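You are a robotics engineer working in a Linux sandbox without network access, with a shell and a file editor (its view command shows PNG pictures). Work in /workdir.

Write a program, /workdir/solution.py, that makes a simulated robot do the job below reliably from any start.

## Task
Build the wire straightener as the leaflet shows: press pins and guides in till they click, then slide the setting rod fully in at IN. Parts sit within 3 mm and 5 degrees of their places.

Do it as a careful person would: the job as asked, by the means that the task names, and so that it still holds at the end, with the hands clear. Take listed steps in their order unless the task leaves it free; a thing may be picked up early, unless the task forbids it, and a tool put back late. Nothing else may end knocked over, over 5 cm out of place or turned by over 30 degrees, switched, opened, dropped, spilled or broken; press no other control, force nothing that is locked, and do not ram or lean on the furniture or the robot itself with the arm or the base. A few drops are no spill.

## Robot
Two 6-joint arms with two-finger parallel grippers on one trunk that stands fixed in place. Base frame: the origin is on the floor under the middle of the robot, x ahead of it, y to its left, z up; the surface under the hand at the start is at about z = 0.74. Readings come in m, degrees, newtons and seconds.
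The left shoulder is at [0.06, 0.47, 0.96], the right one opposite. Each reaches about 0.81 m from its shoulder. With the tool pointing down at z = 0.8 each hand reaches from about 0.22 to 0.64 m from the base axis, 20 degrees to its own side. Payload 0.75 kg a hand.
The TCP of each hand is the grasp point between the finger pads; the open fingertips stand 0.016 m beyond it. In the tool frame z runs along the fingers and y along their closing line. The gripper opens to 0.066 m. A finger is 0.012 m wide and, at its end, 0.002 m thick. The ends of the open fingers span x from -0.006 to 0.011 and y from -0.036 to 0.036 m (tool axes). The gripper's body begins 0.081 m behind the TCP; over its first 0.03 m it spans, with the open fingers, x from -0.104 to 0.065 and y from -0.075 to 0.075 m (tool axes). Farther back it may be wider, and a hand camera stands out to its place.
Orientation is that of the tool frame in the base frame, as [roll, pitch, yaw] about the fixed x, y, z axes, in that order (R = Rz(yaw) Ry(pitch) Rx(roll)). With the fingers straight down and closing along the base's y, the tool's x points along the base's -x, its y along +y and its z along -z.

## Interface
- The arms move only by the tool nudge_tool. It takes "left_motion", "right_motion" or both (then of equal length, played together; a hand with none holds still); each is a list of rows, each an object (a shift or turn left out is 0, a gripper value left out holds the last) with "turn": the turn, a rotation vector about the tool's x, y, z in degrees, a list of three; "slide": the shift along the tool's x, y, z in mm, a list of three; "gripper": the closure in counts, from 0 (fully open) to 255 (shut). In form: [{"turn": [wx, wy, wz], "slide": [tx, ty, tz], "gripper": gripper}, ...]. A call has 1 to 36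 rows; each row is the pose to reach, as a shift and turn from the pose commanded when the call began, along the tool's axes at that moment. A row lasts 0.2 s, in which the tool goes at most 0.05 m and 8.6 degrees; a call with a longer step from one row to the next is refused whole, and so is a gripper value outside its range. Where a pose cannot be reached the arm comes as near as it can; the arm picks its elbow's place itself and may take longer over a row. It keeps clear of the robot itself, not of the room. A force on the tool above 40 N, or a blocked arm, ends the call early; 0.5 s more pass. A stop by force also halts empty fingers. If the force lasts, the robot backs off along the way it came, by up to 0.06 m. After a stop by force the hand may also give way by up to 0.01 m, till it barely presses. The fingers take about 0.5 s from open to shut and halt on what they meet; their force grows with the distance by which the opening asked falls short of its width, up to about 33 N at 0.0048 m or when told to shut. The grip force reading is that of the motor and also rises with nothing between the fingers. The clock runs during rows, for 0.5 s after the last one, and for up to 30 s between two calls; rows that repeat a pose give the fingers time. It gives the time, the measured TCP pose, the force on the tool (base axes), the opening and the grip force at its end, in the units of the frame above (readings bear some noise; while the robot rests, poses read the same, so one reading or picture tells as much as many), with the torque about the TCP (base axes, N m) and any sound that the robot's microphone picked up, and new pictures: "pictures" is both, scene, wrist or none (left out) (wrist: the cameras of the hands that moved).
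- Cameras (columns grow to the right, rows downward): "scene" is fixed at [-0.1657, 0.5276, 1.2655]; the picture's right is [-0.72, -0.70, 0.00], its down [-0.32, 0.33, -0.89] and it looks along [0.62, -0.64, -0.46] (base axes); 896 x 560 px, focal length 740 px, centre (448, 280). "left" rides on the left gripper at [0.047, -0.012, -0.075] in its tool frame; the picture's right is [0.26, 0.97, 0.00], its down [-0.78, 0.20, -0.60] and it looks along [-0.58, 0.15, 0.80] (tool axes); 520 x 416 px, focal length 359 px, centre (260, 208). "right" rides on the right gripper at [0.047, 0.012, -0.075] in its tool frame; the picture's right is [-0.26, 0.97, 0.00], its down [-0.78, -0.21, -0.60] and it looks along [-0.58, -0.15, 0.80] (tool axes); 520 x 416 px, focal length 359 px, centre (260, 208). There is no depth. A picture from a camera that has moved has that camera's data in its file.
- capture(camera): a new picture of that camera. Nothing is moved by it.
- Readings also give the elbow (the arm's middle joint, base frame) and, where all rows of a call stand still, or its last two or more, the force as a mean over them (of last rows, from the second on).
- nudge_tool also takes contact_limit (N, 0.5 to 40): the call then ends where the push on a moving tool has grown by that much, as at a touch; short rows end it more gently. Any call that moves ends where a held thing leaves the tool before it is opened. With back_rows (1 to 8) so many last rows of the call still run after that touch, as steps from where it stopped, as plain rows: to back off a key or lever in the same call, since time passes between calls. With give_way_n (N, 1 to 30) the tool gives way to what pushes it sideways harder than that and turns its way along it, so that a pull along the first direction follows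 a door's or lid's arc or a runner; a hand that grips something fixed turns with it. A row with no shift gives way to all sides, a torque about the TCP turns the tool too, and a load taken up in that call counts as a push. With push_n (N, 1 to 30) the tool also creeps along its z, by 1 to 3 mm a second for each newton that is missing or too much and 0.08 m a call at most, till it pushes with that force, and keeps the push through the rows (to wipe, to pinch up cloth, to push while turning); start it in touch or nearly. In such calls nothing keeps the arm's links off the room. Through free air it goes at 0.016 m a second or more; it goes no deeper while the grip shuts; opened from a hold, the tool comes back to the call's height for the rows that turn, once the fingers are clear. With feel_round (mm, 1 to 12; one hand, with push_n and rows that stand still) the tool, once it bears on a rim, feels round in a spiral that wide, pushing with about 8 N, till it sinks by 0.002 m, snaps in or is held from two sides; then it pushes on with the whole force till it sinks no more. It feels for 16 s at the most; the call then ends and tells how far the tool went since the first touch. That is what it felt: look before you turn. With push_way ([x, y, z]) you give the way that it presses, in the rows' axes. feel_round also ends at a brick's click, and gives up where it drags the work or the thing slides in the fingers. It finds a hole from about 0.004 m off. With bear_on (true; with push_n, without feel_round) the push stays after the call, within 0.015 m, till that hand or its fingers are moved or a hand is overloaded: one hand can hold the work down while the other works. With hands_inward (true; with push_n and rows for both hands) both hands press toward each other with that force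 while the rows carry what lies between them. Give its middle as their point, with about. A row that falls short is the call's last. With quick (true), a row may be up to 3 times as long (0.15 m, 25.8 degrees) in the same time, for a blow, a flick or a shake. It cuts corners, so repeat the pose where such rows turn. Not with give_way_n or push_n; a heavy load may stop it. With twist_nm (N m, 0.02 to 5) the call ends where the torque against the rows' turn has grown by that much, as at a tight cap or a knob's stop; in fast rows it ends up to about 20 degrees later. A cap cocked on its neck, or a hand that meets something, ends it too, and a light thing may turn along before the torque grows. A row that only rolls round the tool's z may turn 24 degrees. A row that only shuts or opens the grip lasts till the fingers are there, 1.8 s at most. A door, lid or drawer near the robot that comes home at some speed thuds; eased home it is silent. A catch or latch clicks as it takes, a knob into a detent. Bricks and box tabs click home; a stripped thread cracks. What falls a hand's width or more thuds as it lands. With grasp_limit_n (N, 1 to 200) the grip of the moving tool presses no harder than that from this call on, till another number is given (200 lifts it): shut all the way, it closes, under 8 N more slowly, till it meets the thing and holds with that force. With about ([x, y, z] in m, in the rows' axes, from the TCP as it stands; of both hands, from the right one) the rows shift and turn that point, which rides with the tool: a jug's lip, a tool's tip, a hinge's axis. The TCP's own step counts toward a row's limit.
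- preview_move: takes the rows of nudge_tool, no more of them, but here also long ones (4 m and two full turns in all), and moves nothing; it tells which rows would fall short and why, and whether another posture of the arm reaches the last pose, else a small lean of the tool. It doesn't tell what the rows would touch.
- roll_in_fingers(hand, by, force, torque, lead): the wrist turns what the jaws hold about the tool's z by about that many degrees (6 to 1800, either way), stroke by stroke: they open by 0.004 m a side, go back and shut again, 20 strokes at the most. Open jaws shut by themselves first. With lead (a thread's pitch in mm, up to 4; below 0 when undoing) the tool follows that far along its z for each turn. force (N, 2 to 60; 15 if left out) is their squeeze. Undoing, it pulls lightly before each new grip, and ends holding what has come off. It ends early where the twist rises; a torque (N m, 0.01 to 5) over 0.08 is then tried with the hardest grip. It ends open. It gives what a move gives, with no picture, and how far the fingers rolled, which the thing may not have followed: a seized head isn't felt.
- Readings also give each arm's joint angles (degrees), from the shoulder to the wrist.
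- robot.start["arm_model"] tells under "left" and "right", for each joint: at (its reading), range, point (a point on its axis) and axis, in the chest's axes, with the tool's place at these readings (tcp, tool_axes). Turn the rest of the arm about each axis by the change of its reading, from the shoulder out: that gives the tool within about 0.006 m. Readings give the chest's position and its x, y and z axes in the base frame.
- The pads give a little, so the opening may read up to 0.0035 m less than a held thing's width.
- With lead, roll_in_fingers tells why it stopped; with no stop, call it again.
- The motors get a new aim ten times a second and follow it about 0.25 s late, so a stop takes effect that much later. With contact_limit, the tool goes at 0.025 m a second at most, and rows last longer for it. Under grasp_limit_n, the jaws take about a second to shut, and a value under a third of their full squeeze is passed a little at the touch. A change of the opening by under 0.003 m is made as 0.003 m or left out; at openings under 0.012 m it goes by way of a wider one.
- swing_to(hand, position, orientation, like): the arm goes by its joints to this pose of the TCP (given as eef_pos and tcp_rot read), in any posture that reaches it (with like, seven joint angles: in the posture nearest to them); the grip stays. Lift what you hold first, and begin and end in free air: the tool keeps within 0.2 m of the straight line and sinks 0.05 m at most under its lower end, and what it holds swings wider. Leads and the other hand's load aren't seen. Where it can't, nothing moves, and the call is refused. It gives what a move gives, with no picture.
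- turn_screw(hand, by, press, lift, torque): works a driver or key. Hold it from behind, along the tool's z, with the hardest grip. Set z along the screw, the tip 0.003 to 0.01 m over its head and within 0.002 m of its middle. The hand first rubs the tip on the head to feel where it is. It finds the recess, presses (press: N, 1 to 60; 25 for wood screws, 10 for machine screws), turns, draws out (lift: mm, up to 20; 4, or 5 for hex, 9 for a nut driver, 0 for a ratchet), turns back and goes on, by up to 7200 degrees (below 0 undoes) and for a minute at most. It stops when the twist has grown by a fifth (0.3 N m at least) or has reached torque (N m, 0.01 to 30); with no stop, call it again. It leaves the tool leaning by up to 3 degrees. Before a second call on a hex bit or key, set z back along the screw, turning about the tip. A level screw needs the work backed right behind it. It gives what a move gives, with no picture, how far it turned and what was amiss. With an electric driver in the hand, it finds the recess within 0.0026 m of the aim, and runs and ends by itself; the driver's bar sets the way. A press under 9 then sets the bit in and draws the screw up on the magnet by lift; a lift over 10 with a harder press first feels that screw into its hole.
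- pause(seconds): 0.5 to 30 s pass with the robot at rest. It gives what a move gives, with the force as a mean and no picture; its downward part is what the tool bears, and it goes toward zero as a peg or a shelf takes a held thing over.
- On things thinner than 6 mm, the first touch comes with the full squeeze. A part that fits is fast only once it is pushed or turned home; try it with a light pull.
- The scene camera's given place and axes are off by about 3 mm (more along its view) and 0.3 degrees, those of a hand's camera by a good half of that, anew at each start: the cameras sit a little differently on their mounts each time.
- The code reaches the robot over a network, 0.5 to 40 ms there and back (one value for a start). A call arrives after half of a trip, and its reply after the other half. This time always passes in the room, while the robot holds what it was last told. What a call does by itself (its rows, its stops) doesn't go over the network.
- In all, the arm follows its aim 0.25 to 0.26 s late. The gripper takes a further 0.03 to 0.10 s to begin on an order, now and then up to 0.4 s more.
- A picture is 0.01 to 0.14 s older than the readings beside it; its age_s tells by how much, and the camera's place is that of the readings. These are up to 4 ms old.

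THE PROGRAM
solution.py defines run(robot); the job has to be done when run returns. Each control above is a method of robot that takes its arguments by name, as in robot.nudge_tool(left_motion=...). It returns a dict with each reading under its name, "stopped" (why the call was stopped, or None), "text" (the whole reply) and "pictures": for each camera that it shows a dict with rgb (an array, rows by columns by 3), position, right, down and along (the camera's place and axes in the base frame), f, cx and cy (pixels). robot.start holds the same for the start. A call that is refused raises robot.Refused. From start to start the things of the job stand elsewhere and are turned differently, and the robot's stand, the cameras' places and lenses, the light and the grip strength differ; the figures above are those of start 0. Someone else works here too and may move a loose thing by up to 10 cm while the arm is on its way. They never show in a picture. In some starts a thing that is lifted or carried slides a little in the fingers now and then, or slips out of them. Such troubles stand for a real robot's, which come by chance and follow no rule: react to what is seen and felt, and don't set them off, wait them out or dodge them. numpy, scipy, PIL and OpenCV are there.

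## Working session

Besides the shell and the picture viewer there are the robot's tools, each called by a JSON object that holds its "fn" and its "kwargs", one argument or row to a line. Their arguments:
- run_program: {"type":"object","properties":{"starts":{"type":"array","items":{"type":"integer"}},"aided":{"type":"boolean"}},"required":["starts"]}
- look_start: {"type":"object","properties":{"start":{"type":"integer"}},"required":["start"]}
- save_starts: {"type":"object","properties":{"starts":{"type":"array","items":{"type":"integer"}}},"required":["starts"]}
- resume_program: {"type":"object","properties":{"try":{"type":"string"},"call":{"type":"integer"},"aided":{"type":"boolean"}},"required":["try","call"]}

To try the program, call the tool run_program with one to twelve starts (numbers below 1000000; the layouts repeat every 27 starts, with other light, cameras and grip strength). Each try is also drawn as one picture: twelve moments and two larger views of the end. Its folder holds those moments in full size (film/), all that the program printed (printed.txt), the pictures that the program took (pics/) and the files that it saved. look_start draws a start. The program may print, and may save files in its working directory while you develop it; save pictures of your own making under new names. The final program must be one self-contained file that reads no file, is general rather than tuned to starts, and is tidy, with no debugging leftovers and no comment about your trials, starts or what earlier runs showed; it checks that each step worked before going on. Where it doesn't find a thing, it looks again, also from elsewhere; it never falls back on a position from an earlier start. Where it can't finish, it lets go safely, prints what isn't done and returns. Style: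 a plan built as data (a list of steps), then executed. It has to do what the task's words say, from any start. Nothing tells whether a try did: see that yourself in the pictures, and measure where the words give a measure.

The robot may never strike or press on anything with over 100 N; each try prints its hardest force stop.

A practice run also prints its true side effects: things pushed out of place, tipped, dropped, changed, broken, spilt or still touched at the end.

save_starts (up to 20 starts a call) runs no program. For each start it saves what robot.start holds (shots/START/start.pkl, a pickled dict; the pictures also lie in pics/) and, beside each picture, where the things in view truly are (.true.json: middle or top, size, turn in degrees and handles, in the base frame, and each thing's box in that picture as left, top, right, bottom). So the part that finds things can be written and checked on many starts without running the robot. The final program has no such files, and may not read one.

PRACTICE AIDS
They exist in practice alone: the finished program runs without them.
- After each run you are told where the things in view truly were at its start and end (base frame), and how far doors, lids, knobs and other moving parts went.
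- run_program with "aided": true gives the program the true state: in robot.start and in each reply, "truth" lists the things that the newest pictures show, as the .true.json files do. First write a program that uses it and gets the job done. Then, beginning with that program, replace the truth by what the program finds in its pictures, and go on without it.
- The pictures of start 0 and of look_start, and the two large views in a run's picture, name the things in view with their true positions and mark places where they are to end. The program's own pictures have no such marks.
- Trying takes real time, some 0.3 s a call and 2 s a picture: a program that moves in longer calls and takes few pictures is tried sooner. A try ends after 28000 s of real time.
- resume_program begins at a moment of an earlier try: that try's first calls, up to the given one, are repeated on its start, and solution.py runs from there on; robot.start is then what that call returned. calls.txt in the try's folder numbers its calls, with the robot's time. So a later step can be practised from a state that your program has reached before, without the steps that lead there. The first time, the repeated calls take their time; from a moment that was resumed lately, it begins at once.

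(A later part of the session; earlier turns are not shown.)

```bash
cd /workdir; ls -la . src dev; wc -l src/*.py dev/*.py
```

```text
.:
total 48
drwxr-xr-x  9 agent agent 4096 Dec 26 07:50 .
drwxr-xr-x 22 root  root  4096 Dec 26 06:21 ..
drwxr-xr-x  3 agent agent 4096 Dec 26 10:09 dbg
drwxr-xr-x  3 agent agent 4096 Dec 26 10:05 dev
-rw-r--r--  1 agent agent  733 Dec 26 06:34 mont.py
drwxr-xr-x  2 agent agent 4096 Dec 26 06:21 pics
-rw-r--r--  1 agent agent  828 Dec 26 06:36 rect.py
drwxr-xr-x 42 agent agent 4096 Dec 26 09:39 runs
drwxr-xr-x 32 agent agent 4096 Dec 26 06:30 shots
-rw-r--r--  1 agent agent 2973 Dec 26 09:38 solution.py
drwxr-xr-x  2 agent agent 4096 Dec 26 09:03 src
drwxr-xr-x  3 agent agent 4096 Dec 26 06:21 start0

dev:
total 368
drwxr-xr-x 3 agent agent   4096 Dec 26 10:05 .
drwxr-xr-x 9 agent agent   4096 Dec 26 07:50 ..
drwxr-xr-x 2 agent agent   4096 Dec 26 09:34 __pycache__
-rw-r--r-- 1 agent agent    896 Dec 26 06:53 an1.py
-rw-r--r-- 1 agent agent    736 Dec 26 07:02 an2.py
-rw-r--r-- 1 agent agent    612 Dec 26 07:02 an3.py
-rw-r--r-- 1 agent agent   1183 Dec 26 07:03 an4.py
-rw-r--r-- 1 agent agent    387 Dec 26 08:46 build.py
-rw-r--r-- 1 agent agent   2492 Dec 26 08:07 c1.py
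-rw-r--r-- 1 agent agent   4958 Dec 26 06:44 cal0.py
-rw-r--r-- 1 agent agent   1901 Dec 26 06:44 cal1.py
-rw-r--r-- 1 agent agent   3513 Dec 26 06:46 cal2.py
-rw-r--r-- 1 agent agent   1830 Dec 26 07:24 ds.py
-rw-r--r-- 1 agent agent   2464 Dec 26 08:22 f1.py
-rw-r--r-- 1 agent agent    531 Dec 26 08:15 f2.py
-rw-r--r-- 1 agent agent   1371 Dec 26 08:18 f3.py
-rw-r--r-- 1 agent agent    464 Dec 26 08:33 f4.py
-rw-r--r-- 1 agent agent   2844 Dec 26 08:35 f5.py
-rw-r--r-- 1 agent agent   2812 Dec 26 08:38 f6.py
-rw-r--r-- 1 agent agent    673 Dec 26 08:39 g1.py
-rw-r--r-- 1 agent agent   3157 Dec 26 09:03 harness.py
-rw-r--r-- 1 agent agent    974 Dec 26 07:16 k1.py
-rw-r--r-- 1 agent agent    571 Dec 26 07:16 k2.py
-rw-r--r-- 1 agent agent    416 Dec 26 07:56 k3.py
-rw-r--r-- 1 agent agent    380 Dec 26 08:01 k4.py
-rw-r--r-- 1 agent agent    154 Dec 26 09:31 k5.py
-rw-r--r-- 1 agent agent   1317 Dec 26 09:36 k6.py
-rw-r--r-- 1 agent agent    992 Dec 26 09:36 k7.py
-rw-r--r-- 1 agent agent   1672 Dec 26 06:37 kin.py
-rwxr-xr-x 1 agent agent    498 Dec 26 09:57 lg.sh
-rw-r--r-- 1 agent agent 104146 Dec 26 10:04 lib.py
-rw-r--r-- 1 agent agent   1588 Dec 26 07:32 m1.py
-rw-r--r-- 1 agent agent    587 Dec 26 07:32 m2.py
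-rw-r--r-- 1 agent agent   1158 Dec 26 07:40 m3.py
-rw-r--r-- 1 agent agent   1531 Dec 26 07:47 m4.py
-rw-r--r-- 1 agent agent   2100 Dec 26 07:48 m5.py
-rw-r--r-- 1 agent agent   1147 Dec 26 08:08 m6.py
-rw-r--r-- 1 agent agent   1114 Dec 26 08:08 m7.py
-rw-r--r-- 1 agent agent   2399 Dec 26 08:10 m8.py
-rw-r--r-- 1 agent agent   1132 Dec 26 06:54 mkcal.py
-rw-r--r-- 1 agent agent   1827 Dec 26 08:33 mp.py
-rw-r--r-- 1 agent agent    725 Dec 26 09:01 o1
-rw-r--r-- 1 agent agent    531 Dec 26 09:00 o2
-rw-r--r-- 1 agent agent    817 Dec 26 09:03 ov.py
-rw-r--r-- 1 agent agent    808 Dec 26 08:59 p1.py
-rw-r--r-- 1 agent agent   1514 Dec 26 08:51 p2.py
-rw-r--r-- 1 agent agent    911 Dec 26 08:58 p3.py
-rw-r--r-- 1 agent agent   1303 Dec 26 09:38 r1.py
-rw-r--r-- 1 agent agent   1204 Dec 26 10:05 r2.py
-rw-r--r-- 1 agent agent   1447 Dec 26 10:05 r3.py
-rw-r--r-- 1 agent agent    632 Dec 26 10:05 r4.py
-rw-r--r-- 1 agent agent   2320 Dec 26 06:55 rig.py
-rw-r--r-- 1 agent agent   1406 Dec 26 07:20 s1.py
-rw-r--r-- 1 agent agent    256 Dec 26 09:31 sol_whole.py
-rw-r--r-- 1 agent agent    723 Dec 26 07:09 t1.py
-rw-r--r-- 1 agent agent    708 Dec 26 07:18 t1b.py
-rw-r--r-- 1 agent agent    594 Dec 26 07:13 tab.py
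-rw-r--r-- 1 agent agent   1015 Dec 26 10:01 top.py
-rw-r--r-- 1 agent agent    268 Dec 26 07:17 v1.py
-rw-r--r-- 1 agent agent    942 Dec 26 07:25 v2.py
-rw-r--r-- 1 agent agent    978 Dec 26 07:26 v3.py
-rw-r--r-- 1 agent agent    531 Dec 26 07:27 v4.py
-rw-r--r-- 1 agent agent    755 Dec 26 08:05 v5.py
-rw-r--r-- 1 agent agent   4363 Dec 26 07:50 x0.py
-rw-r--r-- 1 agent agent   2973 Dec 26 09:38 x1.py

src:
total 148
drwxr-xr-x 2 agent agent  4096 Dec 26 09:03 .
drwxr-xr-x 9 agent agent  4096 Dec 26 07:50 ..
-rw-r--r-- 1 agent agent  7854 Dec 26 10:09 a_geometry.py
-rw-r--r-- 1 agent agent  8679 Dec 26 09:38 b_arm.py
-rw-r--r-- 1 agent agent 10304 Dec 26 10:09 c_view.py
-rw-r--r-- 1 agent agent  5283 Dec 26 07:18 d_calib.py
-rw-r--r-- 1 agent agent 13186 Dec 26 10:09 e_models.py
-rw-r--r-- 1 agent agent 10497 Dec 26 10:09 f_motion.py
-rw-r--r-- 1 agent agent  2235 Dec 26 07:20 g_survey.py
-rw-r--r-- 1 agent agent 13812 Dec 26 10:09 h_find.py
-rw-r--r-- 1 agent agent 20625 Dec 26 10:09 i_grips.py
-rw-r--r-- 1 agent agent  5802 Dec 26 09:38 k_eyes.py
-rw-r--r-- 1 agent agent 12643 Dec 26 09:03 m_work.py
-rw-r--r-- 1 agent agent  2273 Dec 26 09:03 z_run.py
   216 src/a_geometry.py
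   177 src/b_arm.py
   213 src/c_view.py
   108 src/d_calib.py
   278 src/e_models.py
   205 src/f_motion.py
    48 src/g_survey.py
   252 src/h_find.py
   379 src/i_grips.py
   124 src/k_eyes.py
   219 src/m_work.py
    51 src/z_run.py
    17 dev/an1.py
    13 dev/an2.py
     9 dev/an3.py
    18 dev/an4.py
     7 dev/build.py
    36 dev/c1.py
    88 dev/cal0.py
    31 dev/cal1.py
    53 dev/cal2.py
    36 dev/ds.py
    29 dev/f1.py
     6 dev/f2.py
    15 dev/f3.py
     9 dev/f4.py
    39 dev/f5.py
    41 dev/f6.py
    13 dev/g1.py
    42 dev/harness.py
    20 dev/k1.py
    15 dev/k2.py
     7 dev/k3.py
     8 dev/k4.py
     3 dev/k5.py
    17 dev/k6.py
    13 dev/k7.py
    38 dev/kin.py
  2109 dev/lib.py
    26 dev/m1.py
     7 dev/m2.py
    21 dev/m3.py
    20 dev/m4.py
    22 dev/m5.py
    17 dev/m6.py
    21 dev/m7.py
    38 dev/m8.py
    20 dev/mkcal.py
    29 dev/mp.py
    10 dev/ov.py
    12 dev/p1.py
    20 dev/p2.py
    16 dev/p3.py
    19 dev/r1.py
    15 dev/r2.py
    22 dev/r3.py
    12 dev/r4.py
    42 dev/rig.py
    26 dev/s1.py
     8 dev/sol_whole.py
    12 dev/t1.py
    12 dev/t1b.py
    10 dev/tab.py
    15 dev/top.py
     5 dev/v1.py
    17 dev/v2.py
    13 dev/v3.py
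    11 dev/v4.py
    14 dev/v5.py
    64 dev/x0.py
    49 dev/x1.py
  5647 total
```

```bash
cd /workdir; cat src/a_*.py src/b_*.py src/c_*.py
```

```text
"""Builds the wire straightener: bushes, rollers, axle pins, wire guides, setting rod.

The robot first calibrates its arms and cameras on the marks of the two kit trays and
maps the bench.  It then works through a list of steps.  Every step looks at its part,
plans a grip that suits both ends of the move (with a stop on the bench or a change of
hands where none does), measures the part in the fingers, sets it in and checks it.

Lengths are in mm and angles in degrees; poses are 4 x 4 matrices in the base frame.
"""
from collections import Counter
from collections.abc import Callable
from contextlib import suppress
from copy import copy
from dataclasses import dataclass
from functools import cache, cached_property
from itertools import islice, pairwise, product

import cv2
import numpy as np
from scipy.spatial import ConvexHull
from scipy.spatial.transform import Rotation

cv2.setNumThreads(1)
LOG = []; np.set_printoptions(linewidth=200, suppress=True, precision=1)  #DBG
def log(*a): [f(*a) for f in LOG]  #DBG
SHOW = []  #DBG
def show(*a): [f(*a) for f in SHOW]  #DBG

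X, Y, Z = 0, 1, 2
UP = np.array([0.0, 0.0, 1.0])
BENCH = 740.0


class Setback(Exception):
    """A move did not go as planned; the step has to look again and start over."""


class Missing(Setback):
    """A part is not where it was thought to be: the place, and pictures of it."""


# ------------------------------------------------------------------ geometry

def turn(axis, angle):
    """Rotations about one coordinate axis."""
    angle = np.radians(angle)
    pose = np.tile(np.eye(4), np.shape(angle) + (1, 1))
    i, j = (axis + 1) % 3, (axis + 2) % 3
    pose[..., i, i] = pose[..., j, j] = np.cos(angle)
    pose[..., j, i] = np.sin(angle)
    pose[..., i, j] = -np.sin(angle)
    return pose


def shift(x=0.0, y=0.0, z=0.0):
    """Translations."""
    offset = np.stack(np.broadcast_arrays(x, y, z), -1)
    pose = np.tile(np.eye(4), offset.shape[:-1] + (1, 1))
    pose[..., :3, 3] = offset
    return pose


def twist(motion):
    """Poses from a shift and a rotation vector, six numbers each."""
    motion = np.asarray(motion, float)
    pose = shift(motion[..., 0], motion[..., 1], motion[..., 2])
    turns = Rotation.from_rotvec(motion[..., 3:].reshape(-1, 3), degrees=True)
    pose[..., :3, :3] = turns.as_matrix().reshape(motion.shape[:-1] + (3, 3))
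    return pose


def untwist(pose):
    """The six numbers of poses."""
    turns = Rotation.from_matrix(pose[..., :3, :3].reshape(-1, 3, 3)).as_rotvec(degrees=True)
    return np.concatenate([pose[..., :3, 3], turns.reshape(pose.shape[:-2] + (3,))], -1)


def invert(pose):
    result = np.zeros_like(pose)
    result[..., :3, :3] = np.swapaxes(pose[..., :3, :3], -1, -2)
    result[..., :3, 3:] = -result[..., :3, :3] @ pose[..., :3, 3:]
    result[..., 3, 3] = 1.0
    return result


def carry(pose, points):
    """Points of a frame, seen from outside it."""
    return points @ np.swapaxes(pose[..., :3, :3], -1, -2) + pose[..., None, :3, 3]


def place_of(pose):
    return pose[..., :3, 3]


def moved(pose, offset):
    """Poses shifted along the base axes."""
    offset = np.asarray(offset, float)
    return shift(offset[..., 0], offset[..., 1], offset[..., 2]) @ pose


def flat_pose(x, y, z, yaw):
    return shift(x, y, z) @ turn(Z, yaw)


def heading(vector):
    return np.degrees(np.arctan2(vector[..., 1], vector[..., 0]))


def length(vector):
    return np.sqrt(np.einsum("...i,...i", vector, vector))


def unit(vector):
    return vector / (length(vector)[..., None] + 1e-12)


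def angle_between(a, b):
    return np.degrees(np.arccos(np.clip((unit(a) * unit(b)).sum(-1), -1, 1)))


def wrapped(angle):
    return (angle + 180.0) % 360.0 - 180.0


def combinations(*ranges):
    """Every combination of the values, as one flat array per range."""
    return [grid.ravel() for grid in np.meshgrid(*ranges, indexing="ij")]


class Solid:
    """A convex body, for tests of clearance and of sight."""

    def __init__(self, corners, planes=None):
        self.corners = np.asarray(corners, float)
        if planes is None:
            planes = np.unique(ConvexHull(self.corners).equations.round(5), axis=0)
        self.planes = planes
        self.centre = self.corners.mean(0)
        self.radius = length(self.corners - self.centre).max()

    def at(self, pose):
        return Solid(carry(pose, self.corners), self.planes @ invert(pose))

    def distance(self, points):
        """How far points lie outside; never more than the true distance."""
        heights = self.planes[:, :3] @ points.reshape(-1, 3).T
        heights += self.planes[:, 3:]
        return heights.max(0).reshape(points.shape[:-1])

    def hides(self, eye, points, grow=0.0):
        """Which points the body hides from the eye."""
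        start = points @ self.planes[:, :3].T + self.planes[:, 3] - grow
        rate = (eye - points) @ self.planes[:, :3].T
        crossing = -start / np.where(abs(rate) < 1e-9, 1e-9, rate)
        enter = np.where(rate < -1e-9, crossing, 0.0).max(-1)
        leave = np.where(rate < -1e-9, 1.0, crossing).min(-1)
        return np.maximum(enter, 0.0) < np.minimum(leave, 1.0)


def box(xs, ys, zs):
    return Solid(np.stack(combinations(xs, ys, zs), -1))


def drum(radius, zs, sides=16):
    angle, z = combinations(np.arange(sides) * 2 * np.pi / sides, zs)
    return Solid(np.stack([radius * np.cos(angle), radius * np.sin(angle), z], -1))


class Shape:
    """Solids that move together, with points on their surface."""

    def __init__(self, points, solids):
        self.points, self.solids = points, solids
        self.centre = (points.min(0) + points.max(0)) / 2
        self.radius = length(points - self.centre).max()

    def gaps(self, poses, obstacles, enough=20.0):
        """The least gap to the obstacles at each pose; exact only between zero and `enough`."""
        gaps = np.full(len(poses), 1.0) * enough
        if not len(poses):
            return gaps
        middles = carry(poses, self.centre[None])[:, 0]
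        middle = middles.mean(0)
        reach = length(middles - middle).max() + self.radius + gaps.max()
        for obstacle in obstacles:
            if obstacle.distance(middle) < reach:
                near = np.flatnonzero((obstacle.distance(middles) < self.radius + gaps) & (gaps > -3))
                points = (poses[near, :3, :3].reshape(-1, 3) @ self.points.T).reshape(len(near), 3, len(self.points))
                gap = obstacle.distance(np.moveaxis(points + poses[near, :3, 3:], 2, 0)).min(0)
                close = (gap < gaps[near] + 8) & (gap > -3)
                if obstacle.radius < 100 and close.any():
                    corners = carry(invert(poses[near[close]]), obstacle.corners)
                    for solid in self.solids:
                        gap[close] = np.minimum(gap[close], solid.distance(corners).min(-1))
                gaps[near] = np.minimum(gaps[near], gap)
        return gaps


def solve(residuals, spread, start=None, tolerance=0.5, rounds=4):
    """Robust least squares about zero with the given prior spreads.

    `residuals` maps rows of unknowns to rows of residuals in pixels.
    Returns the unknowns, their covariance and the last residuals.
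    """
    spread = np.asarray(spread, float)
    x = np.zeros(len(spread)) if start is None else np.array(start, float)
    probes = np.vstack([np.zeros(len(x)), 0.01 * np.eye(len(x))])
    for _ in range(rounds):
        values = residuals(x + probes)
        now, slopes = values[0], (values[1:] - values[0]) / 0.01
        weights = 1.0 / (tolerance ** 2 + now ** 2)
        information = (slopes * weights) @ slopes.T + np.diag(spread ** -2)
        step = np.linalg.solve(information, slopes @ (weights * now) + x / spread ** 2)
        x -= step
    return x, np.linalg.inv(information), now - step @ slopes


# ------------------------------------------------------------------ the arms

OPEN = 66.0
JOINT_RANGE = np.array([[-60, 110], [-60, 68], [24, 150], [-125, 125], [14, 118], [-170, 170]])
ERROR_SPREAD = np.array([0.6, 0.8, 0.8, 2.5, 2.5, 2.5,       # joint zeros
                         5.0, 5.0, 5.0, 0.5, 0.5, 0.5,       # the arm's foot
                         1.6, 1.6, 1.6, 0.25, 0.25, 0.25])   # the camera's mount
BENCH_MIDDLE = shift(480.0, 0.0, BENCH)

# Sections of a finger from its tip back: z, lowest and highest x, inner and outer y.
FINGER = np.array([[16, -2, 8.5, 0, 2.5], [0, -7, 11.5, 0.5, 9], [-35, -22, 19, 2.5, 25],
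                   [-50, -31, 28, 3, 29], [-76, -31, 28, 3, 29]])


def finger_piece(side, zs):
    """A stretch of one finger of the shut hand."""
    x0, x1, y0, y1 = (np.interp(np.negative(zs), -FINGER[:, 0], FINGER[:, k]) for k in range(1, 5))
    points = np.array([np.stack([x, side * y, zs], -1)
                       for x, y in ((x0, y0), (x1, y0), (x0, y1), (x1, y1), ((x0 + x1) / 2, y1))])
    return Shape(points.reshape(-1, 3), [Solid(points[:4, [0, len(zs) // 2, -1]].reshape(-1, 3))])


FINGERS = {side: [finger_piece(side, zs) for zs in ((16, 12, 8, 4, 0, -6, -13), (-13, -22, -35, -50, -62, -76))]
           for side in (1, -1)}


def read_pose(reply, hand):
    pose = shift(*(1000.0 * np.array(reply[hand + "_eef_pos"])))
    pose[:3, :3] = Rotation.from_euler("xyz", reply[hand + "_tcp_rot"], degrees=True).as_matrix()
    return pose


def given_camera(picture):
    pose = shift(*(1000.0 * np.array(picture["position"])))
    axes = np.stack([picture["right"], picture["down"], picture["along"]], -1)
    pose[:3, :3] = Rotation.from_matrix(axes).as_matrix()
    return pose


def lattice(xs, ys, zs):
    return np.stack(combinations(xs, ys, zs), -1).astype(float)


class Arm:
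    """Kinematics and shape of one arm, with the errors that calibration finds."""

    def __init__(self, hand, start):
        self.hand = hand
        self.sign = 1 if hand == "right" else -1
        model = start["arm_model"][hand]
        points = 1000.0 * np.array(model["point"])
        self.shoulder = points[1] + 1000.0 * np.array(start["chest position"])
        upper = points[3] - points[1]
        self.upper = length(upper)
        self.crook = angle_between(upper, UP) - model["at"][1]
        self.fore = length(points[5] - points[3])
        self.reach = length(1000.0 * np.array(model["tcp"]) - points[5])
        self.mount = invert(read_pose(start, hand)) @ given_camera(start["pictures"][hand])
        self.errors = np.zeros(18)
        near, far = sorted([-2 * self.sign, 30 * self.sign])
        self.body = [box((-35, 26), (-76, 76), (-112, -74)),
                     Solid([[x, y, z] for y in (near, far) for x, z in
                            ((20, -82), (20, -90), (51, -71), (65, -84), (50, -98))]),
                     Solid([[x, y, z] for y in (-25, 25) for x, z in
                            ((-35, -105), (-35, -130), (-94, -87), (-110, -116), (-70, -137))]),
                     box((-42, 25), (-25, 25), (-200, -112))]
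        self.body_shape = Shape(np.vstack([lattice((-35, 26), np.linspace(-76, 76, 9), (-74, -112)),
                                           lattice((-94, -65), (-25, -8, 8, 25), (-87,)),
                                           lattice((51,), np.linspace(near, far, 3), (-71,)),
                                           *[solid.corners for solid in self.body[1:3]]]), self.body[:3])
        self.joints = np.zeros(6)
        self.command = np.zeros(6)
        self.sure = False   # whether the command is known, and not just guessed
        self.opening = OPEN

    def frames(self, q):
        """Frames of the upper arm, the forearm and the tool for joint angles."""
        waist = shift(*self.shoulder) @ turn(Z, self.sign * q[..., 0])
        upper = waist @ turn(Y, q[..., 1] + self.crook)
        fore = upper @ shift(z=self.upper) @ turn(Y, q[..., 2] - self.crook)
        wrist = fore @ shift(z=self.fore) @ turn(Z, self.sign * q[..., 3]) @ turn(Y, q[..., 4])
        return upper, fore, wrist @ turn(Z, self.sign * q[..., 5]) @ shift(z=self.reach)

    def nominal(self, q):
        """The tool pose that the robot reads at these joint angles."""
        return self.frames(q)[2]

    def nominal_joints(self, pose):
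        """Joint angles for poses as the robot reads them; NaN where out of reach."""
        wrist = place_of(pose) - self.reach * pose[..., :3, Z] - self.shoulder
        cosine = ((wrist ** 2).sum(-1) - self.upper ** 2 - self.fore ** 2) / (2 * self.upper * self.fore)
        bend = np.arccos(np.where(abs(cosine) <= 1, cosine, np.nan))
        lean = np.degrees(np.arctan2(length(wrist[..., :2]), wrist[..., 2])
                          - np.arctan2(self.fore * np.sin(bend), self.upper + self.fore * cosine))
        bend = np.degrees(bend)
        rest = invert(turn(Z, heading(wrist)) @ turn(Y, lean + bend)) @ pose
        return np.stack([self.sign * heading(wrist), lean - self.crook, bend + self.crook,
                         self.sign * heading(rest[..., :3, Z]),
                         np.degrees(np.arccos(np.clip(rest[..., 2, 2], -1, 1))),
                         self.sign * np.degrees(np.arctan2(rest[..., 2, 1], -rest[..., 2, 0]))], -1)

    @staticmethod
    def foot(errors):
        return BENCH_MIDDLE @ twist(errors[..., 6:12]) @ invert(BENCH_MIDDLE)

    def tool(self, q=None, errors=None):
        """Where the tool truly is at these readings."""
        q = self.joints if q is None else q
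        errors = self.errors if errors is None else errors
        return self.foot(errors) @ self.nominal(q + errors[..., :6])

    def camera(self, q=None, errors=None):
        errors = self.errors if errors is None else errors
        return self.tool(q, errors) @ self.lens(errors)

    def lens(self, errors=None):
        """The camera's pose in the tool frame."""
        return self.mount @ twist((self.errors if errors is None else errors)[..., 12:])

    def joints_for(self, pose):
        """Readings at which the tool truly has these poses."""
        return self.nominal_joints(invert(self.foot(self.errors)) @ pose) - self.errors[:6]

    @staticmethod
    def leeway(q):
        """Degrees left to the nearest end of the working range; negative beyond it."""
        room = np.minimum(q - JOINT_RANGE[:, 0], JOINT_RANGE[:, 1] - q).min(-1)
        return np.nan_to_num(room, nan=-99.0)

    def jacobian(self, q):  #DBG
        """Tool motion (mm and degrees, base axes) per degree of each joint."""  #DBG
        poses = self.tool(q + 0.01 * np.vstack([np.zeros(6), np.eye(6)]))  #DBG
        turns = untwist(poses[1:] @ invert(poses[0]))[:, 3:]  #DBG
        return np.hstack([place_of(poses[1:]) - place_of(poses[0]), turns]).T / 0.01  #DBG
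  #DBG
    def point(self, point):
        """Where a point of the tool frame is now."""
        return carry(self.tool(), point[None])[0]

    def speeds(self, point):
        """How far each joint moves a point of the tool frame per degree."""
        places = carry(self.tool(self.joints + 0.01 * np.vstack([np.zeros(6), np.eye(6)])), point[None])[:, 0]
        return (places[1:] - places[0]).T / 0.01

    def fingers(self, opening):
        """The fingers as solids in the tool frame."""
        return [solid.at(shift(y=side * opening / 2))
                for side, pieces in FINGERS.items() for piece in pieces for solid in piece.solids]

    def gaps(self, poses, opening, obstacles, enough=20.0):
        """The least gap between the hand and the obstacles at each tool pose."""
        gaps = enough
        for side, pieces in FINGERS.items():
            for piece in pieces:
                gaps = piece.gaps(poses @ shift(y=side * opening / 2), obstacles, gaps)
        return self.body_shape.gaps(poses, obstacles, gaps + 4.0) - 4.0

    def can_take(self, q, leeway=0.0):
        """Which postures lie within the joints' ranges and keep the hand off the forearm."""
        fine = self.leeway(q) >= leeway
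        _, fore, tool = self.frames(q[fine])
        corners = carry(invert(fore) @ tool, self.body[2].corners)
        fine[fine] = ((length(corners[..., :2]) > 50) | (corners[..., Z] > self.fore + 20)).all(-1)
        return fine

    def solids(self, q=None):
        """The whole arm as solids in the base frame."""
        q = self.joints if q is None else q
        upper, fore, _ = self.frames(q + self.errors[:6])
        tool = self.tool(q)
        return ([solid.at(tool) for solid in self.fingers(self.opening) + self.body]
                + [LINK.at(upper), LINK.at(fore)])


LINK = box((-45, 45), (-45, 45), (-30, 335))


# ------------------------------------------------------------------ pictures

# Colours against that of the bench: warmth, greenness and the spreads of both.
PAINTS = {"bench": (0.0, 0.0, 0.06, 0.014), "blue": (-0.62, -0.048, 0.11, 0.016),
          "orange": (0.75, -0.14, 0.28, 0.026), "bronze": (0.5, -0.075, 0.25, 0.03),
          "brass": (0.35, 0.05, 0.25, 0.026), "plain": (-0.27, -0.02, 0.12, 0.02),
          "red": (1.0, -0.6, 0.4, 0.2)}
PAINT_NUMBERS = {paint: number for number, paint in enumerate(PAINTS, 1)}


def sample(image, pixels):
    """Bilinear samples of an image; zero outside it."""
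    count = pixels.size // 2
    flat = np.zeros((count + 1024 - count % 1024, 2), np.float32)
    flat[:count] = pixels.reshape(-1, 2)
    values = cv2.remap(image, flat.reshape(-1, 1024, 2), None, cv2.INTER_LINEAR)
    return values.reshape(len(flat), -1)[:count].reshape(pixels.shape[:-1] + image.shape[2:])


def blur(image, sigma):
    return cv2.GaussianBlur(image, (0, 0), sigma)


def grain(tones):
    """Edges as vectors at twice their angle, about one long whatever their contrast."""
    across, down = (cv2.Sobel(tones, -1, *order, scale=0.125) for order in ((1, 0), (0, 1)))
    xx, yy, xy = (cv2.transform(a * b, np.ones((1, 3))) for a, b in
                  ((across, across), (down, down), (across, down)))
    scale = 0.5 * (xx + yy) + 0.5 * cv2.dilate(xx + yy, np.ones((3, 3), np.uint8)) + 0.02 ** 2
    return cv2.merge([(xx - yy) / scale, 2 * xy / scale])


class View:
    """One picture with its camera and with what stood in its way."""

    def __init__(self, picture, pose, arm=None):
        self.rgb = np.ascontiguousarray(picture["rgb"])
        self.focal = float(picture["f"])
        self.centre = np.array([picture["cx"], picture["cy"]]) - 0.5
        self.size = np.array(self.rgb.shape[1::-1])
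        self.pose = pose
        self.arm = arm
        self.joints = None if arm is None else arm.joints.copy()
        self.blockers = []
        self.tint = np.zeros(2)

    @property
    def eye(self):
        return place_of(self.pose)

    def shifted(self, correction):
        """The same picture with its camera moved."""
        view = copy(self)
        view.pose, view.blockers = correction @ self.pose, [solid.at(correction) for solid in self.blockers]
        return view

    def project(self, points, pose=None):
        local = carry(invert(self.pose if pose is None else pose), points)
        return local[..., :2] / np.maximum(local[..., 2:], 1.0) * self.focal + self.centre

    def shows(self, points, others=(), border=3):
        """Which points lie in the picture with nothing in front of them."""
        pixels = self.project(points)
        seen = ((pixels > border) & (pixels < self.size - 1 - border)).all(-1)
        if not seen.any():
            return seen
        middle = points[seen].mean(0)
        extent = length(points[seen] - middle).max()
        ray = self.eye - middle
        for solids, grow in ((self.blockers, 0.7), (others, -0.3)):
            for solid in solids:
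                along = np.clip((solid.centre - middle) @ ray / (ray @ ray), 0, 1)
                if length(solid.centre - middle - along * ray) < solid.radius + extent + 1:
                    seen[seen] = ~solid.hides(self.eye, points[seen], grow)
        return seen

    def normals(self, points, tangents, pose=None):
        """Pixels of edge points and the directions across the edge there."""
        pixels = self.project(points, pose)
        along = unit(self.project(points + 0.1 * tangents, pose) - pixels)
        return pixels, np.stack([along[..., 1], -along[..., 0]], -1)

    @cached_property
    def marks(self):
        """How much each pixel looks like a thin white line on blue."""
        smooth = blur(self.rgb.astype(np.float32), 0.8)
        ground = cv2.morphologyEx(smooth, cv2.MORPH_OPEN, np.ones((7, 7), np.uint8))
        blue = (ground[..., 2] + 5) > 1.15 * (ground[..., 0] + 5)
        return np.minimum(np.log((smooth[..., 0] + 8) / (ground[..., 0] + 8)), 0.8) * blue

    @cached_property
    def tones(self):
        """Brightness and two colour contrasts, which shade changes little."""
        red, green, blue = cv2.split(cv2.log(blur(self.rgb.astype(np.float32), 0.7) + 20.0))
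        return cv2.merge([(red + green + blue) / 3, blur(2 * (red - blue), 0.6), blur(2 * green - red - blue, 0.6)])

    @cached_property
    def hues(self):
        """Warmth and greenness at half size."""
        red, green, blue = cv2.split(cv2.log(cv2.pyrDown(self.rgb.astype(np.float32)) + 6.0))
        return cv2.merge([red - blue, green - 0.6 * red - 0.4 * blue])

    @cached_property
    def paints(self):
        """The number of the likeliest paint at half size; zero where the robot is in the way."""
        table = np.array(list(PAINTS.values()), np.float32)
        misfit = ((self.hues - self.tint.astype(np.float32))[:, :, None] - table[:, :2]) / table[:, 2:]
        paints = 1 + (3 * np.log1p((misfit ** 2).sum(-1) / 4) + np.log(table[:, 2:].prod(-1))).argmin(-1)
        rows, columns = np.mgrid[4:self.size[1]:8, 4:self.size[0]:8]
        rays = np.stack([columns - self.centre[0], rows - self.centre[1], 0 * rows + self.focal], -1)
        ends = carry(self.pose, 1000.0 * unit(rays.reshape(-1, 3)))
        hidden = np.any([solid.hides(self.eye, ends, 1.0) for solid in self.blockers], 0)
        hidden = cv2.resize(hidden.reshape(rows.shape).astype(np.uint8), paints.shape[::-1])
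        return (paints * (hidden == 0)).astype(np.uint8)

    def paint_at(self, points):
        return sample(self.paints, np.rint(self.project(points) / 2))

    @cached_property
    def grains(self):
        """The picture's edges at full, half and quarter size."""
        half = cv2.pyrDown(self.tones)
        return [grain(blur(self.tones, 0.6)), grain(half), grain(cv2.pyrDown(half))]

    def agreement(self, pixels, normals, slack=0.0):
        """How well the picture's edges run across these normals, within `slack` pixels or so."""
        level = int(slack > 2.0) + int(slack > 4.0)
        seen, wanted = sample(self.grains[level], pixels / 2 ** level), doubled(normals)
        return seen[..., 0] * wanted[..., 0] + seen[..., 1] * wanted[..., 1]

    def edge_search(self, pixels, normals, reach):
        """Offsets to the clearest edge near each pixel, and how well it runs as expected."""
        offsets = np.arange(-reach - 0.5, reach + 0.6, 0.5)
        places = pixels[:, None] + offsets[:, None] * normals[:, None]
        tones = sample(self.tones, places + 0.5 * normals[:, None]) - sample(self.tones, places - 0.5 * normals[:, None])
        offset, height = crest(length(tones), offsets, np.exp(-0.8 * (offsets / reach) ** 2))
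        return offset, (height > 0) * self.agreement(pixels + offset[:, None] * normals, normals)

    def forget(self):
        """Frees the images derived from the picture."""
        for name in ("marks", "tones", "grains", "hues", "paints"):
            self.__dict__.pop(name, None)


class Plan:
    """A level grid over the bench, with a border so that patterns may reach past its ends."""

    def __init__(self, xs, ys, step, border):
        self.step, self.border = step, int(border / step) + 1
        margin = self.border * step
        self.xs, self.ys = (np.arange(low - margin, high + margin, step) for low, high in (xs, ys))

    def points(self, z):
        return lattice(self.xs, self.ys, [z]).reshape(len(self.xs), len(self.ys), 3)

    def match(self, image, pattern, yaws, weights=None):
        """The best mean that a flat pattern of points collects from an image, and its (x, y, yaw)."""
        weights = np.ones(len(pattern)) if weights is None else weights
        rows, columns = np.array(image.shape) - 2 * self.border
        best = (-np.inf, None)
        for yaw in yaws:
            cells = np.rint(carry(turn(Z, yaw), pattern[:, :3])[:, :2] / self.step).astype(int)
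            total = np.zeros((rows, columns), np.float32)
            for (i, j), weight in zip(cells + self.border, weights / len(pattern)):
                cv2.scaleAdd(image[i:i + rows, j:j + columns], weight, total, total)
            i, j = np.unravel_index(total.argmax(), total.shape)
            if total[i, j] > best[0]:
                best = (total[i, j], (self.xs[i + self.border], self.ys[j + self.border], yaw))
        return best


def doubled(directions):
    """Unit vectors at twice the angle, which are the same for opposite directions."""
    x, y = directions[..., 0], directions[..., 1]
    return np.stack([x * x - y * y, 2 * x * y], -1)


def crest(profiles, offsets, liking=None):
    """Place and height of the highest crest in each profile; height zero where there is none."""
    inner = profiles[:, 1:-1]
    crests = np.where((inner >= profiles[:, :-2]) & (inner > profiles[:, 2:]), inner, 0.0)
    best = (crests if liking is None else crests * liking[1:-1]).argmax(1)
    rows = np.arange(len(profiles))
    before, top, after = (profiles[rows, best + k] for k in range(3))
    between = 0.5 * (before - after) / np.minimum(before - 2 * top + after, -1e-9)
    return offsets[best + 1] + np.clip(between, -1, 1) * (offsets[1] - offsets[0]), crests[rows, best]


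def circle(x, y, z, radius, count):
    """Points and tangents of a level circle."""
    angle = (np.arange(count) + 0.5) * 2 * np.pi / count
    cos, sin, zero = np.cos(angle), np.sin(angle), np.zeros(count)
    return np.stack([x + radius * cos, y + radius * sin, z + zero, -sin, cos, zero], -1)


def line(a, b, count):
    """Points and tangents of a straight edge, clear of its ends."""
    a, b = np.array(a, float), np.array(b, float)
    points = a + (np.arange(count)[:, None] + 0.7) / (count + 0.4) * (b - a)
    return np.hstack([points, np.tile(unit(b - a), (count, 1))])


def rectangle(x, y, z, half_x, half_y, step):
    corners = [(x + i * half_x, y + j * half_y, z) for i, j in ((1, 1), (-1, 1), (-1, -1), (1, -1))]
    return np.vstack([line(a, b, max(2, round(length(np.subtract(a, b)) / step)))
                      for a, b in zip(corners, corners[1:] + corners[:1])])


def posed(pose, edges):
    """Points and tangents of edges, carried by a pose."""
    return carry(pose, edges[:, :3]), edges[:, 3:6] @ np.swapaxes(pose[..., :3, :3], -1, -2)
```

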